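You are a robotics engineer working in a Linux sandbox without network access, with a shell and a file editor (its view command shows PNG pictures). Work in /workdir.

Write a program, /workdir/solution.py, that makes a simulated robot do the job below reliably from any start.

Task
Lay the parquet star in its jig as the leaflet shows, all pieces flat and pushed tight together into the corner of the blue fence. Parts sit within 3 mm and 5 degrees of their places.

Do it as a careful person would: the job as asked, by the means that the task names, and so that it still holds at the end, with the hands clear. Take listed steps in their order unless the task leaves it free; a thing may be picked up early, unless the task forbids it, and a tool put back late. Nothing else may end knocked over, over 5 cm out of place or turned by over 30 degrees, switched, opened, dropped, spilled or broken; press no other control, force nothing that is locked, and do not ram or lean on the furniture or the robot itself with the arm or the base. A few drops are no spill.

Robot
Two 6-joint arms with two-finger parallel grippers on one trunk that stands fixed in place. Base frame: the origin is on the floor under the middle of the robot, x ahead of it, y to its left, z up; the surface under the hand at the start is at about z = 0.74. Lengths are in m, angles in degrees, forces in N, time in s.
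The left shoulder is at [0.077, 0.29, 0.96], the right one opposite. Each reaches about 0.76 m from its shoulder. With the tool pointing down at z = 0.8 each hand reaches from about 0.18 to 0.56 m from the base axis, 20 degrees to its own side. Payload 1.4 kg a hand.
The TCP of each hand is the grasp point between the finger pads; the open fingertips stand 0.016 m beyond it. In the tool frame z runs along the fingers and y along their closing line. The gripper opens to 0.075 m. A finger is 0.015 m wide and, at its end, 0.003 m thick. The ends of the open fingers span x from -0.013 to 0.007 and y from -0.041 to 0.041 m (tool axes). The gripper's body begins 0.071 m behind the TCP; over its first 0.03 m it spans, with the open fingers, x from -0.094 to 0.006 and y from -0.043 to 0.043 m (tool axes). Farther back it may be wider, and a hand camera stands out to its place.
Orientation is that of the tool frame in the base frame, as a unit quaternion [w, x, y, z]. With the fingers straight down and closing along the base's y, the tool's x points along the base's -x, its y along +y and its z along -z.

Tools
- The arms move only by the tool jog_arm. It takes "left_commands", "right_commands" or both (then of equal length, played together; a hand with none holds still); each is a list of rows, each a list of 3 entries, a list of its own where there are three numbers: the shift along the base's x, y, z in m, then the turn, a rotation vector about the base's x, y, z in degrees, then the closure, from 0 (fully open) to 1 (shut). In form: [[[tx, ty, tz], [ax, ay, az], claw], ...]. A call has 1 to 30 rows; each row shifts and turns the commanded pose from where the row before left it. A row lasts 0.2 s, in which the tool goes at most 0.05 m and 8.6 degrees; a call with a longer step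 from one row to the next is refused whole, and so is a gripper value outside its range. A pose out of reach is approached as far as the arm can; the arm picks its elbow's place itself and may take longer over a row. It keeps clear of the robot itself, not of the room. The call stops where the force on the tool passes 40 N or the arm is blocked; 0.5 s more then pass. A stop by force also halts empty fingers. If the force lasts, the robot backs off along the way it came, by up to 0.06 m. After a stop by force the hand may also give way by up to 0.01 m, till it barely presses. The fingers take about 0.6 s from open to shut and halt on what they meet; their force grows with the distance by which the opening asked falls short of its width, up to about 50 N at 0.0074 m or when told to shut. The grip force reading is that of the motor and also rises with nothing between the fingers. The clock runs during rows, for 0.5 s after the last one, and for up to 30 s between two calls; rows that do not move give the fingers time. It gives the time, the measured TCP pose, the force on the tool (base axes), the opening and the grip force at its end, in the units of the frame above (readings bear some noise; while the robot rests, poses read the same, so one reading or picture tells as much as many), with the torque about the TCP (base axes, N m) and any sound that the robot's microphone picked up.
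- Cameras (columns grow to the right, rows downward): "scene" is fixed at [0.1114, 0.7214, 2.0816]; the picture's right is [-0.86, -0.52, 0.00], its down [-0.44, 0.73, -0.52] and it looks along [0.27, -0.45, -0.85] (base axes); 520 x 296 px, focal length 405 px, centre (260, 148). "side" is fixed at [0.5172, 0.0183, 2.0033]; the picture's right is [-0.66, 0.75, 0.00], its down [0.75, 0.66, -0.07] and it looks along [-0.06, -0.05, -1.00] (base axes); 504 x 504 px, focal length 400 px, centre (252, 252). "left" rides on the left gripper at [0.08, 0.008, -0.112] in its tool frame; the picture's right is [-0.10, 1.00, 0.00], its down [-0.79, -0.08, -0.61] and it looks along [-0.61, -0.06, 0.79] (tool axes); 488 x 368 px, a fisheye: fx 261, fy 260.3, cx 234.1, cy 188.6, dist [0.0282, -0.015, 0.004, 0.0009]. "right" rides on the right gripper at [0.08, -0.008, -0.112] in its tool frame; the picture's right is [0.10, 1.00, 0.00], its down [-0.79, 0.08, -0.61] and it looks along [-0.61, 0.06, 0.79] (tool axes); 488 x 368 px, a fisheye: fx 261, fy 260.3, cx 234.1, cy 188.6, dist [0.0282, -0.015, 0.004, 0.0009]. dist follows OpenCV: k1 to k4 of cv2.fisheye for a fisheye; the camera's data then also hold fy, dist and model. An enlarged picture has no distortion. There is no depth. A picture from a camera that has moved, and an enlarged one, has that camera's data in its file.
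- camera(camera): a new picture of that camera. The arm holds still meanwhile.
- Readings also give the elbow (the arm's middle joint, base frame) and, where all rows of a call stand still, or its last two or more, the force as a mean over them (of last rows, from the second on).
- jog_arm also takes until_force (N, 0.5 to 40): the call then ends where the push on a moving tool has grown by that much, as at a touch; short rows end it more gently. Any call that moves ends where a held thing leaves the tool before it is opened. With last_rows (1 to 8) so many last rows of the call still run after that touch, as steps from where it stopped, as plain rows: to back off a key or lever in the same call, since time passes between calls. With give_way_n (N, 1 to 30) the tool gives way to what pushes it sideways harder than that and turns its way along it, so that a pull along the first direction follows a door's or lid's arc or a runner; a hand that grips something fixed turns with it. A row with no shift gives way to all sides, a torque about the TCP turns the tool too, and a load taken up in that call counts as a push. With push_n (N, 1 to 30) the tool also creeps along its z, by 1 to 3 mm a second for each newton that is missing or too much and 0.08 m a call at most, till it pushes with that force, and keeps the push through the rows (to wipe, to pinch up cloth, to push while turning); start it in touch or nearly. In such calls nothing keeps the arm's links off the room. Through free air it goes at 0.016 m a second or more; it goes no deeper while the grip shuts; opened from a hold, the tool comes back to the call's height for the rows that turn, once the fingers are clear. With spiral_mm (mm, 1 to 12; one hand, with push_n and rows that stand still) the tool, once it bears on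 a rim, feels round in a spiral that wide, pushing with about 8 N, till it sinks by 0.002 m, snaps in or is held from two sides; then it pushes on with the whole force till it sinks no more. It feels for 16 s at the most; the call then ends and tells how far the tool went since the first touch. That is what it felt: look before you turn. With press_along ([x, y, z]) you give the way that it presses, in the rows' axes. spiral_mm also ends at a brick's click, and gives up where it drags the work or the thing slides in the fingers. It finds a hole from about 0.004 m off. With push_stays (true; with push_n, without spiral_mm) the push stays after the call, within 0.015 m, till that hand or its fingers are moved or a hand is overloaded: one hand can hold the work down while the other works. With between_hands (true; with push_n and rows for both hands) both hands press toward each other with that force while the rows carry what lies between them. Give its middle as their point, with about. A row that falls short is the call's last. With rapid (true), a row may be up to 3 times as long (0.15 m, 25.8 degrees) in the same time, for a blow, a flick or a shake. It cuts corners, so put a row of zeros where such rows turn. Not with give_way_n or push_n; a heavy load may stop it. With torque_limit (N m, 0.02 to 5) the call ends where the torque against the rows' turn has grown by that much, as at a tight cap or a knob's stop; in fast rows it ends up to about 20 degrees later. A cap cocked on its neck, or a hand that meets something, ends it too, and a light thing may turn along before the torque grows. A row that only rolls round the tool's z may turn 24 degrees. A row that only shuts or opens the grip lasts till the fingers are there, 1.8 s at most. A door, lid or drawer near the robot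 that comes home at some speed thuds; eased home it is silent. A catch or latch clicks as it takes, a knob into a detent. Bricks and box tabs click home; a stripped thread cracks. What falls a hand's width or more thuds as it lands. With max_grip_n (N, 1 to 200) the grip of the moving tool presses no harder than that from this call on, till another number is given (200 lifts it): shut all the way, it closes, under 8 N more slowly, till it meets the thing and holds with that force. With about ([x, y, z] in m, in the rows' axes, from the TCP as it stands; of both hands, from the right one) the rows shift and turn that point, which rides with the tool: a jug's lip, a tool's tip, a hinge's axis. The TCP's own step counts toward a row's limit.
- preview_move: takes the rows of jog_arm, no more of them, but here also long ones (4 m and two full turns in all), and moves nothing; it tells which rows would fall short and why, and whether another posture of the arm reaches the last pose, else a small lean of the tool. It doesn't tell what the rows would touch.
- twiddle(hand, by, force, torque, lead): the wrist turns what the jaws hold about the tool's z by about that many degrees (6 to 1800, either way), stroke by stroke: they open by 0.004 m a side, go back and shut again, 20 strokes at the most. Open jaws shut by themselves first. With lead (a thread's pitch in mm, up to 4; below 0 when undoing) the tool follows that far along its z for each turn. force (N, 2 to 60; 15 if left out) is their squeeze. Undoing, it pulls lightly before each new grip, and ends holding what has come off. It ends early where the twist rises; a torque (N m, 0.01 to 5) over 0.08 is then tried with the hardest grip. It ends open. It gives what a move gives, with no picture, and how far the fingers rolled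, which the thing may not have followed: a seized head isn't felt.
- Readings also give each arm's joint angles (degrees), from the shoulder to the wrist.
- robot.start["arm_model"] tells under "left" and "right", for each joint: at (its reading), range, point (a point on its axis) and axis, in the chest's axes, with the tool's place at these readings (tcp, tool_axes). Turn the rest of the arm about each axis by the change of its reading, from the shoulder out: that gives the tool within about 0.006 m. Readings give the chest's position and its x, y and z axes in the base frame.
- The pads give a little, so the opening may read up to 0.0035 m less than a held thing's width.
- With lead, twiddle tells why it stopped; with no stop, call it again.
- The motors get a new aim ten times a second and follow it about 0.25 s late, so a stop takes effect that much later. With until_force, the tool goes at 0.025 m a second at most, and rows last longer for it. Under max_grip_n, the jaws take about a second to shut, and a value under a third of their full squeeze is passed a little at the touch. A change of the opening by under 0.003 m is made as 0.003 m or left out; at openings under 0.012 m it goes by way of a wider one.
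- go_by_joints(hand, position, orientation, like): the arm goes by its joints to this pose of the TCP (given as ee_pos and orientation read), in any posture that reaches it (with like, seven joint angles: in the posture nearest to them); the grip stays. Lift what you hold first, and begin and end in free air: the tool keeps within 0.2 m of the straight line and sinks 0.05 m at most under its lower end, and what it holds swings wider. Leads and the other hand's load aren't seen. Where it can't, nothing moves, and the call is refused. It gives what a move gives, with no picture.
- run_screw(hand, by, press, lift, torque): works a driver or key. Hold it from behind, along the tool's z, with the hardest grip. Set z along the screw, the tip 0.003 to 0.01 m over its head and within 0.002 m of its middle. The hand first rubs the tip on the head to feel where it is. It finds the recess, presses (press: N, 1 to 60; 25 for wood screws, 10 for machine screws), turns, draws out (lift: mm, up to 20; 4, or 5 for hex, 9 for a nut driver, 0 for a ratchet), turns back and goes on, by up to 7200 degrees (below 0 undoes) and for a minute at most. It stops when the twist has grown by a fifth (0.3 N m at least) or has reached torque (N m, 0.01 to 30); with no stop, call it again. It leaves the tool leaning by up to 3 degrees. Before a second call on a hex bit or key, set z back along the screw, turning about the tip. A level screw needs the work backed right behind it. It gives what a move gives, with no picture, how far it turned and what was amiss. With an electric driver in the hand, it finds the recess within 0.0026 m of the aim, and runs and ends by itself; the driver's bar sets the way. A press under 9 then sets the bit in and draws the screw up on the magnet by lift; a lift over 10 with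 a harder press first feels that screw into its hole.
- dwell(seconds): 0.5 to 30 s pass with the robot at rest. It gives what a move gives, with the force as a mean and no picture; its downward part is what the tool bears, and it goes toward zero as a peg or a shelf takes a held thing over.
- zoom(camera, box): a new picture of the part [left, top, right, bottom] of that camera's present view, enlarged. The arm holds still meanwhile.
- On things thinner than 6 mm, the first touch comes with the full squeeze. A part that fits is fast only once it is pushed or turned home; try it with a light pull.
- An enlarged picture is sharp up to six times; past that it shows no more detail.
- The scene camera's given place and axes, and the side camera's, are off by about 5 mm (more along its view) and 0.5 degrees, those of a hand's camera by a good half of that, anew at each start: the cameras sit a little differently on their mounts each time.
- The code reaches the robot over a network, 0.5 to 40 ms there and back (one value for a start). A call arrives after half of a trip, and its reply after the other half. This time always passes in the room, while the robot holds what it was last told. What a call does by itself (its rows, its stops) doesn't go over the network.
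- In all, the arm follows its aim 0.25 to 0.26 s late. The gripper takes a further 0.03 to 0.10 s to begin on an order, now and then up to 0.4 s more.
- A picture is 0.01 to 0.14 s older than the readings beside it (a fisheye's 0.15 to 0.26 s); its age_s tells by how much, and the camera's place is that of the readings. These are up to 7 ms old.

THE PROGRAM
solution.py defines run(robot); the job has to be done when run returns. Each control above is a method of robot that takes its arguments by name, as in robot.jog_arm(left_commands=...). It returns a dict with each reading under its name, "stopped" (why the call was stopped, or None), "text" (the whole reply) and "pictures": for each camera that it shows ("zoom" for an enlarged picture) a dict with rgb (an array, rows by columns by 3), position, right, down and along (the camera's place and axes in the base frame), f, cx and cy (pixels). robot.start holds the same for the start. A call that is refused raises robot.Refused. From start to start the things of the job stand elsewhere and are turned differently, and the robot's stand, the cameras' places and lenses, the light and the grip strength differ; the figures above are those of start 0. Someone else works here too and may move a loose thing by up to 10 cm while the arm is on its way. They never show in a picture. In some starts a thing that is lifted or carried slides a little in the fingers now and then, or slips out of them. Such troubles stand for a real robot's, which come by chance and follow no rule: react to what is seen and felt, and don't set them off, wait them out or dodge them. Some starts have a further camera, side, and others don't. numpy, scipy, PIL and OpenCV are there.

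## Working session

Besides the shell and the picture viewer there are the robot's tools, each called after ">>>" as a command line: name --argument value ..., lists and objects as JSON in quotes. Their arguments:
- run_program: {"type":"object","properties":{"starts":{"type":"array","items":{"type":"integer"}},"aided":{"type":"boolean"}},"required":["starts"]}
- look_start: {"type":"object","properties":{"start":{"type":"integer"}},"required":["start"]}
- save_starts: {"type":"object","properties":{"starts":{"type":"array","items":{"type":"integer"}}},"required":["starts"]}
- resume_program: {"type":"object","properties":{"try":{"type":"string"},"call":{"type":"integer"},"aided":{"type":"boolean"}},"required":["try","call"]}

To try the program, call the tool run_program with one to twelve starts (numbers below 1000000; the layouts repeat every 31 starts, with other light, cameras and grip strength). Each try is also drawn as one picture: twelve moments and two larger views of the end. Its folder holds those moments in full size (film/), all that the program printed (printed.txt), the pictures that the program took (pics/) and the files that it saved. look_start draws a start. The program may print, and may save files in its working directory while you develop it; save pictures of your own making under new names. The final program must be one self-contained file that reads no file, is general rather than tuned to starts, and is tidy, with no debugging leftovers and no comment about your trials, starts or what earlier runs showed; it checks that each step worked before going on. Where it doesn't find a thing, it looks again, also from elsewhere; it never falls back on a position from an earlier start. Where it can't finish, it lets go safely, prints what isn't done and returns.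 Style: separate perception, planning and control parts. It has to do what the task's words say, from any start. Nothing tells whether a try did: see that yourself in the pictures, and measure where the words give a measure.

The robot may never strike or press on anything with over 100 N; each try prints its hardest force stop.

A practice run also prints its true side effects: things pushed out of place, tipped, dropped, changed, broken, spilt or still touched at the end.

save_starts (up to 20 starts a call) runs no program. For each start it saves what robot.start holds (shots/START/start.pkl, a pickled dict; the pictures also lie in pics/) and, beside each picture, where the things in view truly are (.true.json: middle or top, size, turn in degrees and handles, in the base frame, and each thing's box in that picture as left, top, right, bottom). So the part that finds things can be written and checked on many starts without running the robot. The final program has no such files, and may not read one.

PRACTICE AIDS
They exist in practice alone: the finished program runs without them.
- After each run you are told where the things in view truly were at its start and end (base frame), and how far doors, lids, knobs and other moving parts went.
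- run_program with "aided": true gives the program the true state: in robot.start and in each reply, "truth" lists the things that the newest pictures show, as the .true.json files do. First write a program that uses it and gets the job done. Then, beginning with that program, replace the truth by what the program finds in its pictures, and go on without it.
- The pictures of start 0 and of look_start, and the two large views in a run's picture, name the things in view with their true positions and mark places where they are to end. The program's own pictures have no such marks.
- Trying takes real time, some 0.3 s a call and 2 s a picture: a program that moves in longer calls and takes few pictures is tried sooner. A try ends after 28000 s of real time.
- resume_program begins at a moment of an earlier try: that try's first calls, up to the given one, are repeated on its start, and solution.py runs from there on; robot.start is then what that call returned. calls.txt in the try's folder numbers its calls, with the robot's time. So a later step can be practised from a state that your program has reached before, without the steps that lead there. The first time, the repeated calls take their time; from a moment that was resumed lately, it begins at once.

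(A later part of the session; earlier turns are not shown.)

```bash
cd /workdir; cat src/e_slide.py src/f_plan.py
```

```text
from d_world import *

# ======================================================================================
# Planning: how pieces slide when the fingertips push them
# ======================================================================================

SLIDE_STEP = 2 * MM
WOOD_FRICTION, FINGER_FRICTION = 0.5, 0.6
FINGER_MOBILITY = 0.3
LONGEST_STRETCH = 5 * MM


def contacts(first, second):
    """For pairs of quadrilaterals: their gap, the normal toward the second, and the two points
    at which they meet first, with the gaps there."""
    rows = np.arange(len(first))
    both = np.stack([first, second], 1)
    across = normals(both)
    apart = ((across @ both[:, ::-1].swapaxes(-1, -2)).min(-1) - (across * both).sum(-1)).reshape(-1, 8)
    side, face = np.divmod(apart.argmax(1), 4)
    normal, start = across[rows, side, face], both[rows, side, face]
    facing = (across[rows, 1 - side] * normal[:, None]).sum(-1).argmin(1)
    ends = both[rows[:, None], 1 - side[:, None], (facing[:, None] + (0, 1)) % 4]
    span = length(both[rows, side, (face + 1) % 4] - start)[:, None]
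    run = cross(normal[:, None], ends - start[:, None])
    kept = np.clip(run, 0, span)
    share = (kept - run[:, :1]) / np.minimum(run[:, 1:] - run[:, :1], -1e-9)
    points = ends[:, :1] + np.clip(share, 0, 1)[..., None] * (ends[:, 1:] - ends[:, :1])
    gaps = ((points - start[:, None]) * normal[:, None]).sum(-1) + (abs(share - 0.5) > 0.502)
    return apart.max(1), normal * (1 - 2 * side)[:, None], points, gaps


def contact_forces(jacobian, mobility, slack, friction, forces, rounds=40):
    """Normal and frictional forces that keep the contacts from closing further."""
    response = (jacobian.multiply(mobility) @ jacobian.T).tocsr()
    rate = 1 / (abs(response) @ np.ones(len(slack)) + 1e-9)
    ahead, count = forces, len(friction)
    for _ in range(rounds):
        new = ahead - rate * (response @ ahead + slack)
        new[:count] = np.maximum(new[:count], 0)
        new[count:] = np.clip(new[count:], -friction * new[:count], friction * new[:count])
        ahead, forces = new + 0.8 * (new - forces), new
    return forces


def slide(shapes, poses, walls, prints, ways, steps, grippiness=1.0):
    """Simulates pushes side by side and gives the poses as (push, step, piece, pose).

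    Each push moves a pair of finger prints, held by a spring, along its way.
    """
    pushes, count = len(ways), len(shapes)
    outlines = np.array([shape.outline for shape in shapes] + list(walls))
    local = np.concatenate([np.broadcast_to(outlines, (pushes,) + outlines.shape), prints], 1)
    bodies = count + 2
    owner = np.r_[np.arange(count), [count] * len(walls), count + 1, count + 1].astype(int)
    state = np.tile(np.vstack([poses, np.zeros((2, 3))]), (pushes, 1, 1))
    mobility = [SQUARE.area / shape.area * np.array([1, 1, (0.52 * shape.radius) ** -2]) for shape in shapes]
    mobility = np.tile(np.r_[np.ravel(mobility), 0, 0, 0, FINGER_MOBILITY, FINGER_MOBILITY, 0], pushes)
    radii = np.array([shape.radius for shape in shapes] + [0, 0])
    first, second = np.array([(i, j) for i, j in itertools.combinations(range(len(owner)), 2)
                              if owner[i] != owner[j]]).T
    by_finger = owner[second] == count + 1
    friction = np.where(by_finger, FINGER_FRICTION, WOOD_FRICTION) * np.broadcast_to(grippiness, pushes)[:, None]
    resting = placed(local[0], state[0, owner])
    at_rest = np.where(by_finger, 0, gap(resting[first], resting[second]))
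    apart, overlap = np.tile(at_rest, (pushes, 1)), np.minimum(at_rest, 0)
    awake = np.tile(np.arange(bodies) == count + 1, (pushes, 1))
    forces = np.zeros((2, pushes, len(first), 2))
    history = [state[:, :count]]
    for step in range(1, steps + 1):
        push, pair = np.nonzero((apart < 2 * SLIDE_STEP) & (awake[:, owner[first]] | awake[:, owner[second]]))
        corners = [placed(local[push, part[pair]], state[push, owner[part[pair]]]) for part in (first, second)]
        apart[push, pair], normal, points, gaps = contacts(*corners)
        row, end = np.nonzero(gaps < 2 * SLIDE_STEP)
        push, pair = push[row], pair[row]
        meeting = owner[np.c_[first[pair], second[pair]]]
        levers = points[row, end, None] - state[push[:, None], meeting, :2]
        axes = np.stack([normal[row], normal[row, ::-1] * (-1, 1)])[:, :, None] * np.array([[-1], [1]])
        entries = np.concatenate([axes, cross(levers, axes)[..., None]], -1)
        columns = np.broadcast_to(3 * (bodies * push[:, None] + meeting)[..., None] + np.arange(3), entries.shape)
        jacobian = sparse.csr_matrix((entries.ravel(), columns.ravel(), np.arange(0, entries.size + 1, 6)),
                                     shape=(2 * len(row), state.size))
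        move = np.zeros_like(state)
        stretch = step * SLIDE_STEP * ways - state[:, -1, :2]
        move[:, -1, :2] = stretch * np.minimum(1, LONGEST_STRETCH / length(stretch))[:, None]
        slack = jacobian @ move.ravel() + np.r_[gaps[row, end] - overlap[pair], np.zeros(len(row))]
        found = contact_forces(jacobian, mobility, slack, friction[push, pair], forces[:, push, pair, end].ravel())
        forces[:] = 0
        forces[:, push, pair, end] = found.reshape(2, -1)
        move += (mobility * (jacobian.T @ found)).reshape(state.shape)
        state = state + move
        swept = length(move[..., :2]) + abs(move[..., 2]) * radii
        awake |= swept > 0.02 * MM
        apart -= swept[:, owner[first]] + swept[:, owner[second]]
        history.append(state[:, :count])
    return np.stack(history, 1)
from e_slide import *

# ======================================================================================
# Planning: free room, ways through the air and viewpoints
# ======================================================================================

CRUISE = BOARD + THICKNESS + 15 * MM
FINGER_HEIGHT = 4.5 * MM
LEAST_JOINT_ROOM = 1 * DEG


class Room:
    """What the hands have to keep clear of."""

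    def __init__(self, world, but=None):
        self.world = world
        self.pieces = [piece for piece in world.pieces if piece.present and piece is not but]
        self.board = placed(BOARD_OUTLINE, world.jig.pose)
        self.fences = [placed(fence, world.jig.pose) for fence in FENCES]
        self.prisms = ([(self.board, BOARD)] + [(fence, BOARD + FENCE_HEIGHT) for fence in self.fences]
                       + [(piece.outline, piece.level + THICKNESS) for piece in self.pieces])
        self.leaflet = world.leaflet.planes(world.jig)

    def walls(self, level):
        """The fixed things that stop a piece sliding at this level."""
        return self.fences if level == BOARD else [self.board, self.world.leaflet.outline(self.world.jig)]

    def piece_gap(self, shape, poses, level):
        others = [piece.outline for piece in self.pieces if piece.level + THICKNESS > level]
        return least_gap(placed(shape.outline, poses), self.walls(level) + others)

    def finger_gap(self, postures, openings):
        gaps = np.full(postures.shape[:-1], np.inf)
        for level in {top for _, top in self.prisms}:
            prints, low = finger_prints(postures, openings, level + 2.5 * MM)
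            apart = np.full(low.shape, np.inf)
            apart[low] = least_gap(prints[low], [outline for outline, top in self.prisms if top == level])
            gaps = np.minimum(gaps, apart.min(-1))
        return gaps

    def leaflet_gap(self, points):
        return (points @ self.leaflet[:, :3].T + self.leaflet[:, 3]).max(-1)

    def body_gap(self, postures):
        """The room between the gripper, but for its fingertips, and anything else."""
        points = apply(tool_frame(postures), BODY_POINTS)
        gaps = np.minimum(points[..., 2] - TABLE, self.leaflet_gap(points))
        low = points[..., 2] < CRUISE
        points, apart = points[low], gaps[low]
        for outline, top in self.prisms:
            apart = np.minimum(apart, np.maximum(outside(points[:, :2], outline) - 6 * MM, points[:, 2] - top))
        gaps[low] = apart
        return np.minimum(gaps.min(-1), self.leaflet_gap(postures[..., :3]) - 8 * MM)

    def joint_room(self, hand, postures):
        return joint_room(self.world.joints_for(hand, tool_frame(postures))) - LEAST_JOINT_ROOM


def shifted(postures, by):
    by = np.asarray(by, float)
    return postures + np.pad(by, [(0, 0)] * (by.ndim - 1) + [(0, 6 - by.shape[-1])])


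def cruising(postures, load=None):
    """The postures, raised as far as is needed to pass over the pieces."""
    points = np.vstack([HULL_POINTS, load.corners]) if load else HULL_POINTS
    lowest = apply(tool_frame(postures), points)[..., 2].min(-1)
    return shifted(postures, np.multiply.outer(np.maximum(CRUISE - lowest, 0), (0, 0, 1)))


def line(start, goal, stride):
    """Postures, one for each row, that lead straight to the goal with a gentle start and end."""
    change = np.r_[goal[:3] - start[:3], wrap(goal[3:] - start[3:])]
    time = np.linspace(0, 1, 3 + int(max(length(change[:3]) / stride, abs(change[3:]).max() / (3 * DEG))))[1:]
    return start + np.outer(time**2 * (3 - 2 * time), change)


def route(world, hand, start, goal, load=None):
    """Postures, one for each row, that swing a hand smoothly about its shoulder to the goal."""
    middle = shoulder(hand)[:2]
    ends = np.array([start, goal])
    azimuths = bearing(ends[:, :2] - middle)
    ends[:, :2], ends[:, 3] = np.c_[azimuths, length(ends[:, :2] - middle)], wrap(ends[:, 3] - azimuths)
    span = (abs(ends[1] - ends[0]) / DEG * (1.5, 2.5, 2.5, 0.6, 1, 0.6)).max()
    room, options = Room(world) if world.jig else None, []
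    for tuck in (0, 0.02, 0.05, 0.1, 0.16):
        time = np.linspace(0, 1, 3 + int(max(1.4 * np.sqrt(span), span / 3.5) + 40 * tuck))[1:]
        share = time**3 * (10 - 15 * time + 6 * time**2)
        path = ends[0] + np.outer(share, ends[1] - ends[0])
        radii = path[:, 1] - tuck * np.sin(np.pi * share)
        path[:, 3], path[:, :2] = path[:, 3] + path[:, 0], middle + radii[:, None] * direction(path[:, 0])
        path = cruising(path, load)
        if room is None:
            return path
        points = apply(tool_frame(path[:-1]), np.vstack([HULL_POINTS, load.corners]) if load else HULL_POINTS)
        fault = max(3 * MM - room.leaflet_gap(points).min(), 0) + 0.1 * max(-room.joint_room(hand, path[:-1]).min() - 3 * DEG, 0)
        if fault == 0:
            return path
        options.append((fault, path))
    return min(options, key=lambda option: option[0])[1]


def viewpoint(world, hand, piece, near, shunned=()):
    """A posture, not far from `near` and unlike those shunned, that sees a piece steeply from above."""
    room = Room(world)
    points = raised(np.vstack([piece.pose[:2], piece.outline]), piece.level + THICKNESS)
    azimuth = bearing(piece.pose[:2] - shoulder(hand)[:2])
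    headings = np.r_[azimuth + np.arange(-60, 61, 20) * DEG, near[3]]
    heading, tilt, beyond, height = np.array(list(itertools.product(
        headings, np.arange(-10, 41, 10) * DEG, np.arange(-0.16, 0.09, 0.02), (0.05, 0.08, 0.12, 0.17)))).T
    postures = posture(points[0] + raised(beyond[:, None] * direction(heading), height), heading, tilt)
    cameras = tool_frame(postures) @ world.mounts[hand]
    sight, local = points[0] - cameras[:, :3, 3], apply(inverse(cameras), points)
    slant = np.arccos(-sight[:, 2] / length(sight))
    aside, above = np.moveaxis(np.arcsin(local[..., :2] / length(local)[..., None]) * (1, -1) / DEG, -1, 0)
    cut_off = np.maximum(np.maximum(abs(above - 22) - 14, abs(aside) - 44), 0)
    cost = ((slant / (25 * DEG)) ** 2 + ((length(sight) - 0.19) / 0.08) ** 2 + ((above[:, 0] - 20) / 7) ** 2
            + np.minimum(cut_off / 5, 1.5).sum(1)
            + length(postures[:, :3] - near[:3]) / 0.15 + abs(wrap(heading - near[3])) / (60 * DEG))
    for other in shunned:
        cost += 4 * np.exp(-(length(postures[:, :3] - other[:3]) / 0.06) ** 2 - (wrap(heading - other[3]) / (30 * DEG)) ** 2)
    cost += 1e3 * np.maximum(8 * DEG - room.joint_room(hand, postures), 0)
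    best = np.argsort(cost)[:200]
    return postures[best[np.argmin(cost[best] + 1e4 * np.maximum(15 * MM - room.body_gap(postures[best]), 0))]]


# ======================================================================================
# Planning: gripping a piece and putting it down
# ======================================================================================

TILTS = np.array([-15, 0, 12, 24, 35, 45]) * DEG
GRIP_WIDTH = {MAPLE: SLANT, WALNUT: SLANT, SQUARE: SIDE, TRIANGLE: SLANT, STRIP: BORDER}
RELEASE = 2.5 * MM
PUT_DOWN_OFFSETS = np.array([0, 3, 6, 9, 12, 15, 19, 24, 30, 38, 48, 60, 75, 95, 120]) * MM
SECOND_CARRY = 4.0


def grip_table(headings, shifts=(0,), middle=(0, 0)):
    """Rows of (x, y, heading, cost) in a piece's frame; a shift moves the grip along its heading."""
    return np.array([(*(middle + shift * MM * direction(heading * DEG)), heading * DEG, (shift / 22) ** 2)
                     for heading in headings for shift in shifts])


GRIPS = {MAPLE: grip_table((22.5, -22.5, 157.5, -157.5)), WALNUT: grip_table((22.5, -22.5, 157.5, -157.5)),
         SQUARE: grip_table((0, 90, 180, -90), (0, -14)), TRIANGLE: grip_table((0, 180), middle=(0, SLANT / 6)),
         STRIP: grip_table((0, 180), (0, -18, 18, -36))}


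@dataclass
class Carry:
    """Grip a piece at one posture and put it down at a pose in the jig's frame."""
    hand: str
    piece: Thing
    posture: np.ndarray
    opening: float
    goal: np.ndarray
    final: bool
    cost: float


def grip_postures(shape, poses, level):
    """The postures that grip a piece lying at these poses, as (pose, grip, tilt, posture)."""
    headings = (poses[:, None, 2] + GRIPS[shape][:, 2])[..., None]
    lead = (9 * MM * TILTS - 3 * MM)[:, None] * direction(headings)
    heights = level + FINGER_HEIGHT + 6 * MM * abs(np.sin(TILTS))
    return posture(raised(placed(GRIPS[shape][:, :2], poses)[:, :, None] + lead, heights), headings, TILTS)


def grip_costs(room, shape, poses, level, margin):
    """The cost of having the fingers, this far off, round a piece, as (pose, hand, grip, tilt)."""
    postures = grip_postures(shape, poses, level)
    spare = np.stack([room.joint_room(hand, postures) for hand in HANDS], 1)
    usable = (spare > 0).any(1)
    gaps = np.full(usable.shape, -1.0)
    gaps[usable] = room.finger_gap(postures[usable], GRIP_WIDTH[shape] + 2 * margin)
    usable &= gaps > 0.5 * MM
    usable[usable] = room.body_gap(postures[usable]) > 3 * MM
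    costs = 2 * np.exp(-np.maximum(gaps, 0) / (2 * MM))[:, None] + np.exp(-np.maximum(spare, 0) / (6 * DEG))
    return np.where(usable[:, None] & (spare > 0), costs, np.inf)


def alike(shape, poses):
    """The poses, with those in which the piece looks the same, as (turn, pose, xy and yaw)."""
    return poses + np.multiply.outer(np.arange(0, 6, shape.period), (0, 0, 1))[:, None]


def put_down_choices(room, shape, target):
    """For each (hand, grip, tilt) the best pose from which the piece can slide to target, and its cost."""
< truncated lines 285-290 >
...usable.any():
        return None, np.full((len(HANDS), len(GRIPS[shape]), len(TILTS)), np.inf)
    costs = length(offsets) / (14 * MM) + 3 * np.exp(-np.maximum(gaps[0], 0) / (2.5 * MM))
    costs = costs[usable, None, None, None] + grip_costs(room, shape, way[0, usable], BOARD, RELEASE)
    return (target + offsets[usable])[costs.argmin(0)], costs.min(0)


def resting_places(room, shape, rng, count=160):
    """Poses, among the pieces' first places or on the board, at which one has room all round."""
    area = room.world.work_area
    poses = rng.uniform((*area.min(0), -np.pi), (*area.max(0), np.pi), (8000, 3))
    poses = poses[(length(poses[:, :2] - (0.2, 0)) < 0.42) & (outside(poses[:, :2], area) < -shape.radius / 3)]
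    on_board = outside(placed(shape.outline, poses), room.board).max(1) < 0.4 * shape.radius - 15 * MM
    for level, among in ((BOARD, poses[on_board]), (TABLE, poses[~on_board])):
        yield level, among[room.piece_gap(shape, among, level) > 15 * MM][:count]


def plan_carry(world, piece, target, rng, hands=tuple(HANDS), direct=False):
    """The cheapest way to bring a piece near its target, if need be by way of a resting place.

    With no target, the piece is only taken off the board.
    """
    room, shape = Room(world, but=piece), piece.shape
    poses = alike(shape, piece.pose)[:, 0]
    handling = GRIPS[shape][:, 3, None] + 0.5 * ((TILTS - 10 * DEG) / (30 * DEG)) ** 2
    picks = grip_costs(room, shape, poses, piece.level, 3 * MM) + handling
    picks[:, [hand not in hands for hand in HANDS]] = np.inf
    if np.isinf(picks).all():
        return None
    options = []
    if target is not None:
        goals, puts = put_down_choices(room, shape, target)
        if goals is None:
            return None
        costs = picks + puts
        choice = np.unravel_index(costs.argmin(), costs.shape)
        options.append((costs[choice], choice, goals[choice[1:]], True))
    if target is None or not direct and options[0][0] > (puts + handling).min() + SECOND_CARRY:
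        for level, places in resting_places(room, shape, rng):
            if not len(places) or (target is None and level == BOARD):
                continue
            places = alike(shape, places)
            there = grip_costs(room, shape, places.reshape(-1, 3), level, 6 * MM).reshape(places.shape[:2] + picks.shape[1:])
            onward = 0 if target is None else (there + handling + puts).min((0, 2, 3, 4))
            onward = onward + SECOND_CARRY + length(places[0, :, :2] - (0.35, 0)) / 0.3
            costs = picks[None] + (there[0] + onward[:, None, None, None])[:, None]
            place, *choice = np.unravel_index(costs.argmin(), costs.shape)
            options.append((costs.min(), choice, relative(world.jig.pose, places[0, place]), False))
    cost, (turned, hand, grip, tilt), goal, final = min(options, key=lambda option: option[0], default=(np.inf, [0] * 4, 0, 0))
    if np.isinf(cost):
        return None
    at = grip_postures(shape, poses, piece.level)[turned, grip, tilt]
    margin = 3 * MM + np.clip(room.finger_gap(at[None], GRIP_WIDTH[shape] + 6 * MM)[0] / 2 - MM, 0, 6 * MM)
    goal = goal - (0, 0, turned * shape.period)
    return Carry(list(HANDS)[hand], piece, at, min(GRIP_WIDTH[shape] + 2 * margin, MAX_OPENING), goal, final, cost)


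def holding(load, pose, level):
    """The posture at which a load lies at this pose."""
    return upright_posture(lying(pose, level) @ inverse(load.grasp)) * (1, 1, 1, 1, 1, 0)


# ======================================================================================
# Planning: pushes, chosen by trying many in the simulation
# ======================================================================================

PIECE, HAND, WAY, SIDEWAYS, HEADING, TILT, ROLL, OPENING, RUN_UP = range(9)
PUSH_JIGGLE = np.array([0, 0, 7 * DEG, 3 * MM, 4 * DEG, 2 * DEG, 0, 0, 0.5 * MM])


@dataclass
class Push:
    """Lower the fingertips at a posture and move them level; `outcome` holds the poses expected."""
    hand: str
    piece: Thing
    posture: np.ndarray
    opening: float
    stroke: np.ndarray
    outcome: dict
    gain: float


class PushSearch:
    """Looks for the push after which cost(poses of the pieces) is least."""

    def __init__(self, world, pieces, cost, longest, rng):
        self.room, self.pieces, self.cost, self.rng = Room(world), pieces, cost, rng
        self.level, self.steps = pieces[0].level, int(longest / SLIDE_STEP)
        self.poses = np.array([piece.pose for piece in pieces])
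        self.outlines = np.array([piece.outline for piece in pieces])

    def draw(self, shares, ways, scatter, hands, count=3000):
        """Random pushes on the pieces, each about along its way."""
        rng, rows = self.rng, np.arange(count)
        pushes = np.zeros((count, 9))
        pushes[:, PIECE] = piece = rng.choice(len(shares), count, p=shares / shares.sum())
        pushes[:, HAND] = hand = rng.choice([list(HANDS).index(name) for name in hands], count)
        pushes[:, WAY] = way = ways[piece] + rng.normal(0, scatter, count)
        outlines = self.outlines[piece] - self.poses[piece, None, :2]
        sideways = cross(direction(way)[:, None], outlines)
        share = np.where(rng.random(count) < 0.5, rng.normal(0, 0.2, count), rng.uniform(-1, 1, count))
        pushes[:, SIDEWAYS] = abs(share) * np.where(share > 0, sideways.max(1), sideways.min(1))
        faces, sides = -normals(outlines), length(np.roll(outlines, -1, 1) - outlines)
        face = ((faces * direction(way)[:, None]).sum(-1) * (sides > MM) + rng.uniform(0, 0.4, (count, 4))).argmax(1)
        offset = self.poses[piece, :2] - np.array([shoulder(name)[:2] for name in HANDS])[hand]
        style = rng.choice(4, count, p=(0.4, 0.15, 0.3, 0.15))
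        square_on = bearing(faces[rows, face]) + np.pi * rng.integers(0, 2, count) + np.pi / 2 * (style == 1)
        pushes[:, HEADING] = np.where(style < 2, square_on, bearing(offset) + rng.normal(0, 20 * DEG, count))
        pushes[:, TILT] = np.clip((length(offset) - 0.45) * 3.6 + rng.normal(0.1, 0.22, count), -10 * DEG, 50 * DEG)
        widest = np.clip(sides[rows, face] - 18 * MM, 14 * MM, MAX_OPENING)
        pushes[:, OPENING] = (style == 0) * (rng.random(count) < 0.8) * widest * rng.choice((0.75, 1), count)
        stretched = (length(offset) > 0.63) & (style != 0) & (rng.random(count) < (length(offset) - 0.6) / 0.1)
        pushes[stretched, HEADING] = (bearing(offset) + rng.normal(0, 6 * DEG, count))[stretched]
        pushes[stretched, TILT] = rng.uniform(45, 66, stretched.sum()) * DEG
        pushes[stretched, ROLL] = rng.uniform(-90, 90, stretched.sum()) * DEG
        pushes[:, RUN_UP] = rng.uniform(3 * MM, 7 * MM, count)
        return pushes

    def prepare(self, pushes, most):
        """The pushes that a hand can make, with their first postures, longest strokes and effort."""
        ways, piece = direction(pushes[:, WAY]), pushes[:, PIECE].astype(int)
        starts = posture(np.zeros(3), *pushes[:, [HEADING, TILT, ROLL]].T)
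        tips = apply(tool_frame(starts)[:, None], finger_corners(pushes[:, OPENING])[:, :, 0])
        starts[:, 2] = self.level + FINGER_HEIGHT + MM - tips[..., 2].min((1, 2))
        prints, _ = finger_prints(starts, pushes[:, OPENING], self.level + THICKNESS)
        starts[:, :2] = self.poses[piece, :2] + pushes[:, [SIDEWAYS]] * ways[:, ::-1] * (-1, 1) - 0.17 * ways
        for _ in range(7):
            apart = gap(prints + starts[:, None, None, :2], self.outlines[piece, None]).min(1)
            starts[:, :2] += (apart - pushes[:, RUN_UP])[:, None] * ways
        keep = np.flatnonzero(apart < pushes[:, RUN_UP] + MM)
        keep = keep[self.reachable(pushes[keep], starts[keep])]
        gaps = self.room.finger_gap(starts[keep], pushes[keep, OPENING])
        keep, gaps = keep[gaps > MM][:most], gaps[gaps > MM][:most]
        pushes, starts = pushes[keep], starts[keep]
        marks = np.linspace(0, self.steps, 8)
        path = shifted(starts[:, None], SLIDE_STEP * marks[:, None] * ways[keep, None])
        free = np.cumprod(self.reachable(pushes, path) & (self.room.body_gap(path) > 3 * MM), 1).sum(1)
        effort = np.exp(-gaps / (1.5 * MM)) + 0.1 * abs(pushes[:, ROLL]) + 0.1 * np.maximum(pushes[:, TILT] - 0.6, 0)
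        return pushes[free > 1], starts[free > 1], marks[free - 1][free > 1], effort[free > 1]

    def reachable(self, pushes, postures):
        able = np.zeros(postures.shape[:-1], bool)
        for index, hand in enumerate(HANDS):
            able[pushes[:, HAND] == index] = self.room.joint_room(hand, postures[pushes[:, HAND] == index]) > 0
        return able

    def rate(self, pushes, starts, longest, effort, repeats=1):
        """The cost after each push and each step of it, over repeats with errors, and the poses."""
        errors = self.rng.normal(0, 1, (repeats, 3)) * (np.arange(repeats) > 0)[:, None]
        prints, _ = finger_prints(starts, pushes[:, OPENING], self.level + THICKNESS)
        prints = prints + 1.3 * MM * errors[:, None, None, None, :2]
        poses = slide([piece.shape for piece in self.pieces], self.poses, self.room.walls(self.level),
                      prints.reshape(-1, 2, 4, 2), np.tile(direction(pushes[:, WAY]), (repeats, 1)), self.steps + 1,
                      np.repeat(np.exp(0.35 * errors[:, 2]), len(pushes)))
        costs = self.cost(poses).reshape(repeats, len(pushes), -1).mean(0)
        steps = np.arange(self.steps + 1)
        costs = sum(share * costs[:, np.maximum(steps + lag, 0)] for lag, share in zip(range(-3, 2), (0.1, 0.2, 0.3, 0.3, 0.1)))
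        return np.where(steps <= longest[:, None], costs + effort[:, None] + 0.025 * steps, np.inf), poses

    def best(self, pushes):
        """The best of these pushes and of their neighbours, or None if no hand can make any."""
        for most, kept in ((200, 10), (110, 8)):
            batch = self.prepare(pushes, most)
            if not len(batch[0]):
                return None
            leaders = np.argsort(self.rate(*batch)[0].min(1))[:kept]
            batch = [part[leaders] for part in batch]
            jiggled = np.tile(batch[0], (30, 1))
            pushes = np.vstack([batch[0], jiggled + self.rng.normal(0, 1, jiggled.shape) * PUSH_JIGGLE])
        costs, poses = self.rate(*batch, repeats=9)
        index, step = np.unravel_index(costs.argmin(), costs.shape)
        push, start = batch[0][index], batch[1][index]
        return Push(list(HANDS)[int(push[HAND])], self.pieces[int(push[PIECE])], start, push[OPENING],
                    step * SLIDE_STEP * direction(push[WAY]), dict(zip(self.pieces, poses[index, max(step - 1, 0)])),
                    float(self.cost(self.poses[None, None])[0, 0] - costs.min()))


def misfit(shape, poses, target):
    """About how far a piece's corners are from where they belong."""
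    return np.hypot(length(poses[..., :2] - target[:2]), 0.7 * shape.radius * wrap(poses[..., 2] - target[2], shape.period))


def plan_seating(world, targets, rng, hands=tuple(HANDS)):
    """The push that brings pieces nearest to their targets, given as (pose, tolerance) in the room."""
    pieces = list(targets) + [piece for piece in world.pieces if piece.present and piece.level == BOARD and piece not in targets]

    def cost(poses):
        return sum(np.hypot(misfit(piece.shape, poses[:, :, i], target), tolerance) / MM
                   for i, (piece, (target, tolerance)) in enumerate(targets.items()))

    errors = np.array([misfit(piece.shape, piece.pose, target) for piece, (target, _) in targets.items()])
    ways = np.array([bearing(target[:2] - piece.pose[:2] + MM) for piece, (target, _) in targets.items()])
    search = PushSearch(world, pieces, cost, min(errors.max() * 1.2 + 22 * MM, 80 * MM), rng)
    return search.best(search.draw(errors**2, ways, 30 * DEG, hands))


def grip_reach():
    """How far from its shoulder a hand grips, for headings from 0 to 180 degrees off the arm's."""
    radii = np.arange(0.3, 0.75, 0.004)
    tips = raised(shoulder("left")[:2] + np.outer(radii, (1, 0)), TABLE + 8 * MM)[:, None, None]
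    postures = posture(tips, np.arange(0, 181, 5)[:, None] * DEG, TILTS)
    return (radii[:, None] * (joint_room(backward("left", tool_frame(postures))) > LEAST_JOINT_ROOM).any(-1)).max(0)


GRIP_REACH = grip_reach()


def grip_lack(shape, poses, others, margin):
    """About how far a piece has to move before a hand can grip it among these outlines."""
    points, headings = placed(GRIPS[shape][:, :2], poses), poses[..., None, 2] + GRIPS[shape][:, 2]
    arms = points - np.array([shoulder(hand)[:2] for hand in HANDS]).reshape((2,) + (1,) * (points.ndim - 1) + (2,))
    reach = np.interp(abs(wrap(headings - bearing(arms))), np.arange(0, 181, 5) * DEG, GRIP_REACH)
    too_far = np.maximum(np.maximum(length(arms) + margin - reach, 0.17 + margin - length(arms)), 0).min(0)
    pads = np.array(list(itertools.product((-14 * MM, 0, 14 * MM), np.array([-1, 1]) * (GRIP_WIDTH[shape] / 2 + 5 * MM))))
    pads = (points[..., None, :] + rotated(pads, headings[..., None])).reshape(poses.shape[:-1] + (-1, 2))
    across = normals(others)
    apart = (across @ pads.swapaxes(-1, -2)[..., None, :, :] - (across * others).sum(-1)[..., None]).max(-2).min(-2)
    cramped = np.maximum(5 * MM + margin / 2 - apart.reshape(headings.shape + (-1,)).min(-1), 0)
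    return (too_far + 1.5 * cramped + 8 * MM * GRIPS[shape][:, 3]).min(-1)


def plan_fetch(world, piece, margin, rng, hands=tuple(HANDS)):
    """The push that brings a piece nearest to where it can be gripped."""
    pieces = [piece] + [other for other in world.pieces if other is not piece and other.present
                        and other.level == piece.level and gap(other.outline, piece.outline) < 0.11]
    walls = Room(world).walls(piece.level)
    shoulders = np.array([shoulder(hand)[:2] for hand in HANDS])

    def remoteness(poses):
        beyond = np.maximum(length(poses[..., None, :2] - shoulders).min(-1) - 0.64, 0)
        return 1.5 * beyond + 3 * np.maximum(outside(poses[..., :2], world.work_area) + 10 * MM, 0)

    def cost(poses):
        some = poses[:, ::3]
        others = [placed(other.shape.outline, some[:, :, i]) for i, other in enumerate(pieces) if i]
        others = np.stack(others + [np.broadcast_to(wall, some.shape[:2] + wall.shape) for wall in walls], 2)
        shoved = length(some[:, :, 1:, :2] - search.poses[1:, :2]).sum(-1) * (0.1 if piece.level == TABLE else 1)
        total = grip_lack(piece.shape, some[:, :, 0], others, margin) + remoteness(some).sum(-1) + shoved
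        return np.repeat(total, 3, 1)[:, :poses.shape[1]] / (3 * MM)

    search = PushSearch(world, pieces, cost, 84 * MM, rng)
    shares = np.array([4.0] + [gap(other.outline, piece.outline) < 15 * MM for other in pieces[1:]])
    return search.best(search.draw(shares, np.full(len(pieces), np.pi), 80 * DEG, hands, 5000))
```

```bash
cd /workdir; cat src/d_world.py
```

```text
from c_vision import *

# ======================================================================================
# Perception: the estimate of where the arms and the things truly are
# ======================================================================================

# Per arm: joint offsets and gains, sag under load, the tool's length, camera mount, shoulder
# mount, passing joint errors, and the noise of one picture's pose.
OFFSETS, GAINS, SAG, STRETCH, MOUNT, BASE, PASSING, JITTER = (
    slice(a, b) for a, b in itertools.pairwise((0, 6, 12, 15, 16, 22, 28, 34, 40)))
ARM_SPREAD = np.r_[[2 * DEG] * 6, [0.01] * 6, 0.02, 0.02, 0.06, 5 * MM, [3 * MM] * 3, [0.3 * DEG] * 3,
                   [8 * MM] * 3, [0.3 * DEG] * 3, [0.15 * DEG] * 3, [0.3 * DEG] * 3, [0.5 * MM] * 3, [0.1 * DEG] * 3]
USUAL_JOINTS = np.array([0, 20, 90, 60, 90, 0]) * DEG
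UNSURE = np.array([10 * MM, 10 * MM, 10 * DEG])
TABLE_AREA = np.array([(0.12, -0.76), (0.92, 0.76)])
SURE_SCORE, FAIR_SCORE = 0.62, 0.45


def joint_errors(joints, parameters):
    """By how much the joints truly stand beyond their readings."""
    _, lift, elbow, bend, _, _ = np.moveaxis(joints, -1, 0)
    levers = np.sin(np.stack([lift, lift + elbow - ELBOW_STRAIGHT, lift + elbow + bend], -1)) * (0.85, 0.5, 0.16)
    errors = parameters[..., OFFSETS] + parameters[..., PASSING] + parameters[..., GAINS] * (joints - USUAL_JOINTS)
    errors[..., 1:4] += parameters[..., SAG] * np.cumsum(levers[..., ::-1], -1)[..., ::-1]
    return errors


def mountings(hand, parameters):
    """The errors of an arm's frames at its two ends."""
    return (frame(shoulder(hand)) @ nudge(parameters[..., BASE]) @ frame(-shoulder(hand)),
            frame(parameters[..., STRETCH] * (0, 0, 1)))


def true_tool(hand, joints, parameters):
    base, end = mountings(hand, parameters)
    return base @ forward(hand, joints + joint_errors(joints, parameters)) @ end


def camera_on_hand(view, mount, opening):
    """The error of a hand camera's mount and its covariance, from the fingers' outline."""
    lines = [along((line + (0, opening / 2, 0)) * (1, side, 1), 2 * MM) for line in FINGER_OUTLINE for side in (1, -1)]
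    points, tangents, legs = map(np.concatenate, zip(*lines))
    edges = Edges(points, tangents, np.where(legs < 3 * MM, 3.0, 0.4), np.zeros(len(legs), int))

    def model(state):
        return inverse(mount @ nudge(state))[..., None, :, :]

    shifts = [np.r_[x, y, 0, 0, 0, 0] * MM for x in range(-8, 9) for y in range(-8, 9)]
    start = max(shifts, key=lambda shift: edges.support(view, model(shift)) @ edges.weights)
    return fit_edges(view, edges, model, np.zeros(6), np.diag(ARM_SPREAD[MOUNT] ** 2), (4, 3, 2), start)


class Thing:
    """The jig or a piece. Its pose is part of the world's state."""

    def __init__(self, world, shape):
        self.world, self.shape = world, shape
        self.index = len(world.state) + np.arange(3)
        self.level = TABLE
        self.present = True
        self.in_hand = False
        self.score = 0.0
        self.sightings = 0
        self.misses = 0.0
        self.seen_at = -1

    def sighted(self, score):
        self.score, self.seen_at, self.misses = score, self.world.pictures, 0.0
        self.sightings += 1

    @property
    def pose(self):
        return self.world.state[self.index]

    @property
    def frame(self):
        return lying(self.pose, self.level)

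    @property
    def outline(self):
        return placed(self.shape.outline, self.pose)


@dataclass
class Load:
    """A piece in a hand, with its frame in that of the tool."""
    piece: Thing
    grasp: np.ndarray
    score: float = 0.0

    @property
    def corners(self):
        return apply(self.grasp, raised(self.piece.shape.outline, 0))


class Leaflet:
    """The leaflet behind the jig, which the hands must not touch. It shows as a bright plate."""

    def __init__(self):
        self.places = np.array(list(itertools.product(np.arange(70, 141, 7) * MM, np.arange(-200, 1, 7) * MM,
                                                      np.arange(-12, 13, 2.4) * DEG)))
        self.evidence = -1e-3 * length(self.places - self.places.mean(0))
        rim, tangents, _ = along(np.array([(-1, 0.4), (-1, 0), (1, 0), (1, 0.4)]) * (LEAFLET_WIDTH / 2, LEAFLET_HEIGHT), 0.022)
        inward = tangents[:, ::-1] * (-5 * MM, 5 * MM)
        across, up = np.vstack([rim + inward, rim - inward]).T
        self.probes = np.c_[up * np.cos(LEAFLET_SLOPE), across, 5 * MM + up * np.sin(LEAFLET_SLOPE)]

    def watch(self, view, jig):
        local = apply(inverse(view.camera) @ lying(compose(jig.pose, self.places), TABLE), self.probes)
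        seen = view.shows(local.reshape(-1, 3)).reshape(len(local), 2, -1).all(1)
        inner, outer = view.sample(view.pixels(local))[..., 0].reshape(len(local), 2, -1).swapaxes(0, 1)
        self.evidence += (np.tanh((inner - np.maximum(outer, -0.1)) / 0.25) * seen).sum(1)

    def outline(self, jig):
        pose = compose(jig.pose, self.places[self.evidence.argmax()])
        return placed(box(-10 * MM, 0.2, -LEAFLET_WIDTH / 2 - 4 * MM, LEAFLET_WIDTH / 2 + 4 * MM), pose)

    def planes(self, jig):
        outline = self.outline(jig)
        face = np.r_[normals(outline)[3] * np.sin(LEAFLET_SLOPE), np.cos(LEAFLET_SLOPE)]
        return np.vstack([prism_planes(outline, 0, TABLE + LEAFLET_HEIGHT), np.r_[face, -face @ raised(outline[0], TABLE + 5 * MM)]])


class World:
    """One Kalman filter over both arms' errors and the poses of all things found so far."""

    def __init__(self, start):
        self.state = np.zeros(2 * len(ARM_SPREAD))
        self.covariance = np.diag(np.tile(ARM_SPREAD, 2) ** 2)
        self.arms = dict(zip(HANDS, np.arange(len(self.state)).reshape(2, -1)))
        self.mounts, self.last_joints, self.white, self.spots = {}, {}, {}, []
        self.jig, self.leaflet, self.pieces, self.pictures = None, Leaflet(), [], 0
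        self.rng, self.surprised = np.random.default_rng(0), False
        for hand in HANDS:
            tool = read_tool(start, hand)
            self.mounts[hand] = inverse(tool) @ View(start["pictures"][hand]).reported
            self.last_joints[hand] = backward(hand, tool)

    # ---- the arms

    def tool(self, hand, reading):
        """Where the tool truly is when it reads as this frame."""
        return true_tool(hand, backward(hand, reading), self.state[self.arms[hand]])

    def joints_for(self, hand, tools):
        """The joint readings at which the tool truly is at these frames."""
        parameters = self.state[self.arms[hand]]
        base, end = mountings(hand, parameters)
        wanted = backward(hand, inverse(base) @ tools @ inverse(end))
        return wanted - joint_errors(wanted - joint_errors(wanted, parameters), parameters)

    def camera(self, hand, joints, parameters):
        return (true_tool(hand, joints, parameters) @ self.mounts[hand]
                @ nudge(parameters[..., MOUNT] + parameters[..., JITTER]))

    def calibrate_mount(self, hand, view, opening):
        self.restart(self.arms[hand][MOUNT], *camera_on_hand(view, self.mounts[hand], opening))

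    def restart(self, index, mean, covariance):
        self.state[index] = mean
        self.covariance[index], self.covariance[:, index] = 0, 0
        self.covariance[np.ix_(index, index)] = covariance

    def arm_moved(self, hand, joints):
        """Lets the passing errors of the last picture fade with the way that the arm has gone."""
        index = self.arms[hand][PASSING]
        kept = 0.9 * np.exp(-np.linalg.norm(joints - self.last_joints[hand]) / 0.6)
        self.state[index] *= kept
        self.covariance[index] *= kept
        self.covariance[:, index] *= kept
        self.covariance[index, index] += (1 - kept**2) * ARM_SPREAD[PASSING] ** 2
        self.restart(self.arms[hand][JITTER], 0, np.diag(ARM_SPREAD[JITTER] ** 2))
        self.last_joints[hand] = joints

    # ---- the things

    @property
    def things(self):
        return [thing for thing in [self.jig, *self.pieces] if thing and thing.present]

    @property
    def work_area(self):
        """A polygon that lies on the table for certain, as it spans what has been seen lying there."""
        return cv2.convexHull(np.float32(self.spots))[:, 0].astype(float)

    def note_area(self):
        self.spots += [corner for piece in self.pieces if piece.present for corner in piece.outline]
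        self.spots += list(placed(BOARD_OUTLINE, self.jig.pose))

    def level_at(self, point):
        return BOARD if self.jig and outside(point, placed(BOARD_OUTLINE, self.jig.pose)) < 0 else TABLE

    def add(self, shape):
        thing = Thing(self, shape)
        self.state, self.covariance = np.pad(self.state, (0, 3)), np.pad(self.covariance, (0, 3))
        if shape is JIG:
            self.jig = thing
        else:
            self.pieces.append(thing)
        return thing

    def put(self, thing, pose, spread=UNSURE):
        """Notes that a thing now lies about here."""
        self.restart(thing.index, pose, np.diag(spread**2))
        thing.level = TABLE if thing is self.jig else self.level_at(pose[:2])
        thing.present, thing.in_hand = True, False

    def loosen(self, thing, spread):
        self.covariance[thing.index, thing.index] += spread**2

    def find_held(self, view, shape, grasp):
        """Where in the tool's frame a view shows the piece that was gripped at `grasp`."""
        def model(state):
            return (inverse(view.mount) @ nudge(state) @ grasp)[..., None, :, :]

        edges = Edges.visible(view, [shape], model(np.zeros(6)))
        spread = np.array([5 * MM, 0.7 * MM, 5 * MM, 1 * DEG, 6 * DEG, 1 * DEG])
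        tries = np.array([(x, 0, z, 0, swing, 0) for x, z in itertools.product(np.arange(-2, 2.1, 0.4), repeat=2)
                          for swing in (-1, 0, 1)])
        start = spread * tries[np.argmax(edges.rate(view, model(spread * tries)[:, 0]) - 0.02 * length(tries))]
        state, _ = fit_edges(view, edges, model, np.zeros(6), np.diag(spread**2), (5, 4, 3), start)
        return nudge(state) @ grasp, edges.rate(view, model(state))[0]

    def solids(self, view, but=None):
        return [thing.shape.planes @ inverse(thing.frame) @ view.camera for thing in self.things if thing is not but]

    def appraise(self, view, thing):
        return appraise(view, thing.shape, inverse(view.camera) @ thing.frame, self.solids(view, but=thing))

    # ---- taking in a picture

    def observe(self, hand, view, reading, opening, load=None):
        """Updates the arm's errors, its load and the things in view from one picture of its camera."""
        joints = backward(hand, reading)
        self.arm_moved(hand, joints)
        self.pictures += 1
        parameters = self.state[self.arms[hand]]
        view.camera = self.camera(hand, joints, parameters)
        view.mount = self.mounts[hand] @ nudge(parameters[MOUNT])
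        view.blockers = gripper_planes(opening) @ view.mount
        if load:
            grasp, load.score = self.find_held(view, load.piece.shape, load.grasp)
            load.grasp = grasp if load.score > FAIR_SCORE else load.grasp
            planes = (load.piece.shape.planes - (0, 0, 0, 3 * MM)) @ inverse(load.grasp) @ view.mount
            view.blockers = np.concatenate([view.blockers, planes])
        self.balance_colours(hand, view)
        if self.jig is None and not self.discover_jig(hand, view):
            return
        self.judge(hand, view, self.register(hand, view, joints))
        self.discover_pieces(hand, view)

    def register(self, hand, view, joints):
        """Fits the estimate to a view and gives the share in view and the score of each thing.

        Where the camera's place is vague or the fit poor, it is tried from several guesses.
        """
        mean, covariance, fleeting = self.state, self.covariance, self.arms[hand][np.r_[PASSING, JITTER]]
        things = self.nearby(view)
        vague = min((self.doubt(hand, thing)[:2].max() for thing in things), default=0) > 9 * MM
        fits = []
        for attempt in range(20 if vague else 5):
            self.covariance = covariance.copy()
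            self.covariance[fleeting, fleeting] *= 25 if attempt and not vague else 1
            if attempt:
                self.state = self.rng.multivariate_normal(mean, self.covariance, method="eigh")
            if attempt > 9:
                self.state = max(fits, key=lambda fit: fit[0])[1] + 0.4 * (self.state - mean)
            view.camera = self.camera(hand, joints, self.state[self.arms[hand]])
            matches, self.state = self.match(hand, view, things), mean
            self.align(hand, view, joints, matches, (9, 7, 5, 4, 3, 2) if vague else (5, 4, 3, 2))
            verdicts = {thing: self.appraise(view, thing) for thing in things}
            weights = [share * (3 if thing is self.jig else 1) + 1e-6 for thing, (share, _) in verdicts.items()]
            quality = np.average([score for _, score in verdicts.values()], weights=weights) if things else 1
            fits.append((quality + 0.03 * (attempt == 0), self.state, self.covariance, view.camera, verdicts))
            if quality > SURE_SCORE and not vague:
                break
        self.qualities = [fit[0] for fit in fits]
        self.surprised = max(fits, key=lambda fit: fit[0]) is not fits[0]
        quality, self.state, self.covariance, view.camera, verdicts = max(fits, key=lambda fit: fit[0])
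        if quality > FAIR_SCORE:
            return verdicts
        self.state, self.covariance, view.camera = mean, covariance, self.camera(hand, joints, mean[self.arms[hand]])
        return {thing: self.appraise(view, thing) for thing in things}

    def balance_colours(self, hand, view):
        """Shifts a view's colours so that the bare table is zero."""
        grid = np.stack(np.meshgrid(np.arange(0.27, 0.72, 0.008), np.arange(-0.6, 0.6, 0.008)), -1).reshape(-1, 2)
        for thing in self.things:
            grid = grid[outside(grid, placed(BOARD_OUTLINE, thing.pose) if thing is self.jig else thing.outline) > 0.02]
        local = view.local(raised(grid, TABLE))
        local = local[view.shows(local) & (length(local) < 0.55)]
        if len(local) > 250 or hand not in self.white:
            colours = view.sample(view.pixels(local))
            greyest = colours[colours[:, 1:].sum(1) <= np.percentile(colours[:, 1:].sum(1), 60)]
            white = np.median(greyest, 0)
            self.white[hand] = 0.5 * (white + self.white.get(hand, white))
        view.colours = view.colours - self.white[hand]

    def search(self, view, shape, pose, level, reach, swing):
        """The best fit of a shape within reach and swing of a pose, if there is any."""
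        margin = reach + shape.radius + 8 * MM
        plan = PlanView(view, pose[:2] - margin, pose[:2] + margin, level + shape.height)
        step = min(4 * DEG, 4 * MM / shape.radius)
        yaws = pose[2] + step * np.arange(-round(swing / step), round(swing / step) + 1)
        allowed = length(plan.grid - pose[:2]) < reach
        if reach > 40 * MM:
            allowed[::2] = allowed[:, ::2] = False
        return next(plan.best_poses(shape, allowed, yaws, lambda poses: 0.2 * (length(poses[:, :2] - pose[:2]) / reach) ** 2), None)

    def discover_jig(self, hand, view):
        pose = self.search(view, JIG, np.array([0.61, 0.1, 0]), TABLE, 0.22, 8 * DEG)
        if pose is None or appraise(view, JIG, inverse(view.camera) @ lying(refine_pose(view, JIG, pose, TABLE, []), TABLE), [])[1] < 0.3:
            return False
        self.put_by(hand, self.add(JIG), pose, 2 * UNSURE)
        return True

    def apparent_shift(self, hand, thing):
        """How a thing seems to shift for a hand's camera with each of that arm's errors."""
        index = self.arms[hand]
        cameras = self.camera(hand, self.last_joints[hand], self.state[index] + 1e-6 * np.eye(len(index) + 1, len(index)))
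        seen = flat_pose(cameras[-1] @ inverse(cameras) @ thing.frame)
        return wrap(seen[:-1] - seen[-1]).T / 1e-6

    def doubt(self, hand, thing):
        """The spread of a thing's pose as a hand's camera will see it."""
        index, slope = np.r_[self.arms[hand], thing.index], np.c_[self.apparent_shift(hand, thing), np.eye(3)]
        return np.sqrt(np.diag(slope @ self.covariance[np.ix_(index, index)] @ slope.T))

    def put_by(self, hand, thing, pose, spread):
        """Notes where a hand has seen or left a thing; the pose shares that arm's errors."""
        self.put(thing, pose, spread)
        slope = -self.apparent_shift(hand, thing)
        shared = slope @ self.covariance[self.arms[hand]]
        own = np.diag(spread**2) + shared[:, self.arms[hand]] @ slope.T
        self.covariance[thing.index], self.covariance[:, thing.index] = shared, shared.T
        self.covariance[np.ix_(thing.index, thing.index)] = own

    def nearby(self, view):
        """The things that are near enough to a view's camera, and in its picture, to be measured."""
        cores = {thing: view.local(apply(thing.frame, raised(thing.shape.core, thing.shape.height))) for thing in self.things}
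        return [thing for thing, core in cores.items() if length(core).min() < 0.48 and view.shows(core).mean() > 0.25]

    def match(self, hand, view, things):
        """For each of these things, the pose near the expected one at which it shows."""
        matches = {}
        for thing in things:
            spread = self.doubt(hand, thing)
            pose = self.search(view, thing.shape, thing.pose, thing.level, min(4 * MM + 3 * spread[:2].max(), 0.08),
                               min(2 * DEG + 2.5 * spread[2], 30 * DEG))
            if pose is not None:
                matches[thing] = pose
        return matches

    def align(self, hand, view, joints, matches, reaches):
        """The Kalman update, from the edges of the matched things."""
        if not matches:
            return
        arm, things = self.arms[hand], list(matches)
        index = np.concatenate([arm] + [thing.index for thing in things])
        levels, shapes = [thing.level for thing in things], [thing.shape for thing in things]

        def model(state):
            poses = state[..., len(arm):].reshape(state.shape[:-1] + (-1, 3))
            return inverse(self.camera(hand, joints, state[..., :len(arm)]))[..., None, :, :] @ lying(poses, levels)

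        mean, covariance = self.state[index], self.covariance[np.ix_(index, index)]
        guide = inverse(view.camera) @ lying(list(matches.values()), levels)
        edges = Edges.visible(view, shapes, guide)
        rough, _ = fit_edges(view, edges, model, mean, covariance, (60, 30, 12), guide=guide)
        state, narrowed = fit_edges(view, Edges.visible(view, shapes, model(rough)), model, mean, covariance, reaches, rough)
        gain = np.linalg.solve(covariance, self.covariance[index]).T
        self.state = self.state + gain @ (state - mean)
        self.covariance = self.covariance - gain @ (covariance - narrowed) @ gain.T
        self.covariance = (self.covariance + self.covariance.T) / 2
        view.camera = self.camera(hand, joints, self.state[arm])

    def judge(self, hand, view, verdicts):
        """Notes which things the view bears out, follows those that have shifted, drops those gone."""
        for thing, (share, score) in verdicts.items():
            ends_unsure = thing.shape is STRIP and thing.level == TABLE
            if thing is not self.jig and share > 0.5 and (ends_unsure or score < max(SURE_SCORE, thing.score - 0.15)):
                score = self.follow(hand, view, thing, score)
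            if share > 0.3 and score > FAIR_SCORE:
                thing.sighted(score)
            elif share > 0.6 and thing is not self.jig:
                sight = view.camera[:3, 3] - thing.frame[:3, 3]
                plain_view = length(sight) < 0.36 and sight[2] > 0.6 * length(sight)
                thing.misses += (1 if plain_view else 0.4) * (1 if score < 0.3 or thing.sightings < 2 else 0.5)
                thing.present = thing.misses < 1

    def follow(self, hand, view, piece, score):
        """Moves a piece to a pose close by that fits the view clearly better; gives its score."""
        pose = self.search(view, piece.shape, piece.pose, piece.level, 16 * MM, 20 * DEG)
        if pose is not None:
            solids = self.solids(view, but=piece)
            pose = fit_piece(view, piece.shape, pose, piece.level, solids)
            share, better = appraise(view, piece.shape, inverse(view.camera) @ lying(pose, piece.level), solids)
            if share > 0.4 and better > max(score + 0.08, FAIR_SCORE + 0.05):
                self.put_by(hand, piece, pose, UNSURE / 4)
                return better
        return score

    def discover_pieces(self, hand, view):
        """Searches the part of the view that no known thing explains for pieces."""
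        eye, board = view.camera[:2, 3], placed(BOARD_OUTLINE, self.jig.pose)
        low, high = np.maximum(eye - 0.36, TABLE_AREA[0]), np.minimum(eye + 0.36, TABLE_AREA[1])
        for level in (TABLE, BOARD):
            if level == BOARD:
                low, high = np.maximum(low, board.min(0) - 0.04), np.minimum(high, board.max(0) + 0.04)
            if (high - low).min() < 0.06:
                continue
            plan = PlanView(view, low, high, level + THICKNESS)
            free = (outside(plan.grid, board) < 0) == (level == BOARD)
            free &= length(raised(plan.grid, level) - view.camera[:3, 3]) < 0.46
            for piece in self.pieces:
                if piece.present:
                    free &= outside(plan.grid, piece.outline) > 2 * MM
            for shape in PIECE_SHAPES:
                self.discover(hand, view, plan, free, shape, level)

    def taken(self, level):
        """The outlines within which no further piece can lie at this level."""
        fixed = [BOARD_OUTLINE] if level == TABLE else FENCES
        return [placed(part, self.jig.pose) for part in fixed] + [piece.outline for piece in self.pieces if piece.present]

    def discover(self, hand, view, plan, free, shape, level):
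        places = plan.likely_places(shape, free)
        if not places.any():
            return
        yaws, taken = np.arange(0, shape.period, min(6 * DEG, 6 * MM / shape.radius)), self.taken(level)
        candidates = []
        for pose in itertools.islice(plan.best_poses(
                shape, places, yaws, lambda poses: least_gap(placed(shape.outline, poses), taken) < -12 * MM), 8):
            pose = fit_piece(view, shape, pose, level, self.solids(view))
            share, score = appraise(view, shape, inverse(view.camera) @ lying(pose, level), self.solids(view))
            if share > 0.7 and score > SURE_SCORE and (level == BOARD or self.on_table(view, shape, pose)):
                candidates.append((score, pose))
        for score, pose in sorted(candidates, key=lambda candidate: -candidate[0]):
            if least_gap(placed(shape.outline, pose), self.taken(level)) > -7 * MM:
                piece = self.identify(shape, pose)
                self.put_by(hand, piece, pose, UNSURE / 3)
                piece.sighted(score)

    def on_table(self, view, shape, pose):
        """Whether the ground that shows round a pose is mostly the table's."""
        ring = view.local(raised(placed(along(closed(inset(shape.outline, -12 * MM)), 8 * MM)[0], pose), TABLE))
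        ring = ring[view.shows(ring, self.solids(view) + [shape.planes @ inverse(lying(pose, TABLE)) @ view.camera])]
        if len(ring) < 8:
            return True
        colours = view.sample(view.pixels(ring))
        return np.mean((colours[:, 0] > -0.55) & (length(colours[:, 1:]) < 0.35)) > 0.62

    def identify(self, shape, pose):
        """The piece that has turned up at pose: the nearest that was lost, or else a new one."""
        lost = [piece for piece in self.pieces if piece.shape is shape and not piece.present and not piece.in_hand]
        return min(lost, key=lambda piece: length(piece.pose[:2] - pose[:2])) if lost else self.add(shape)
```

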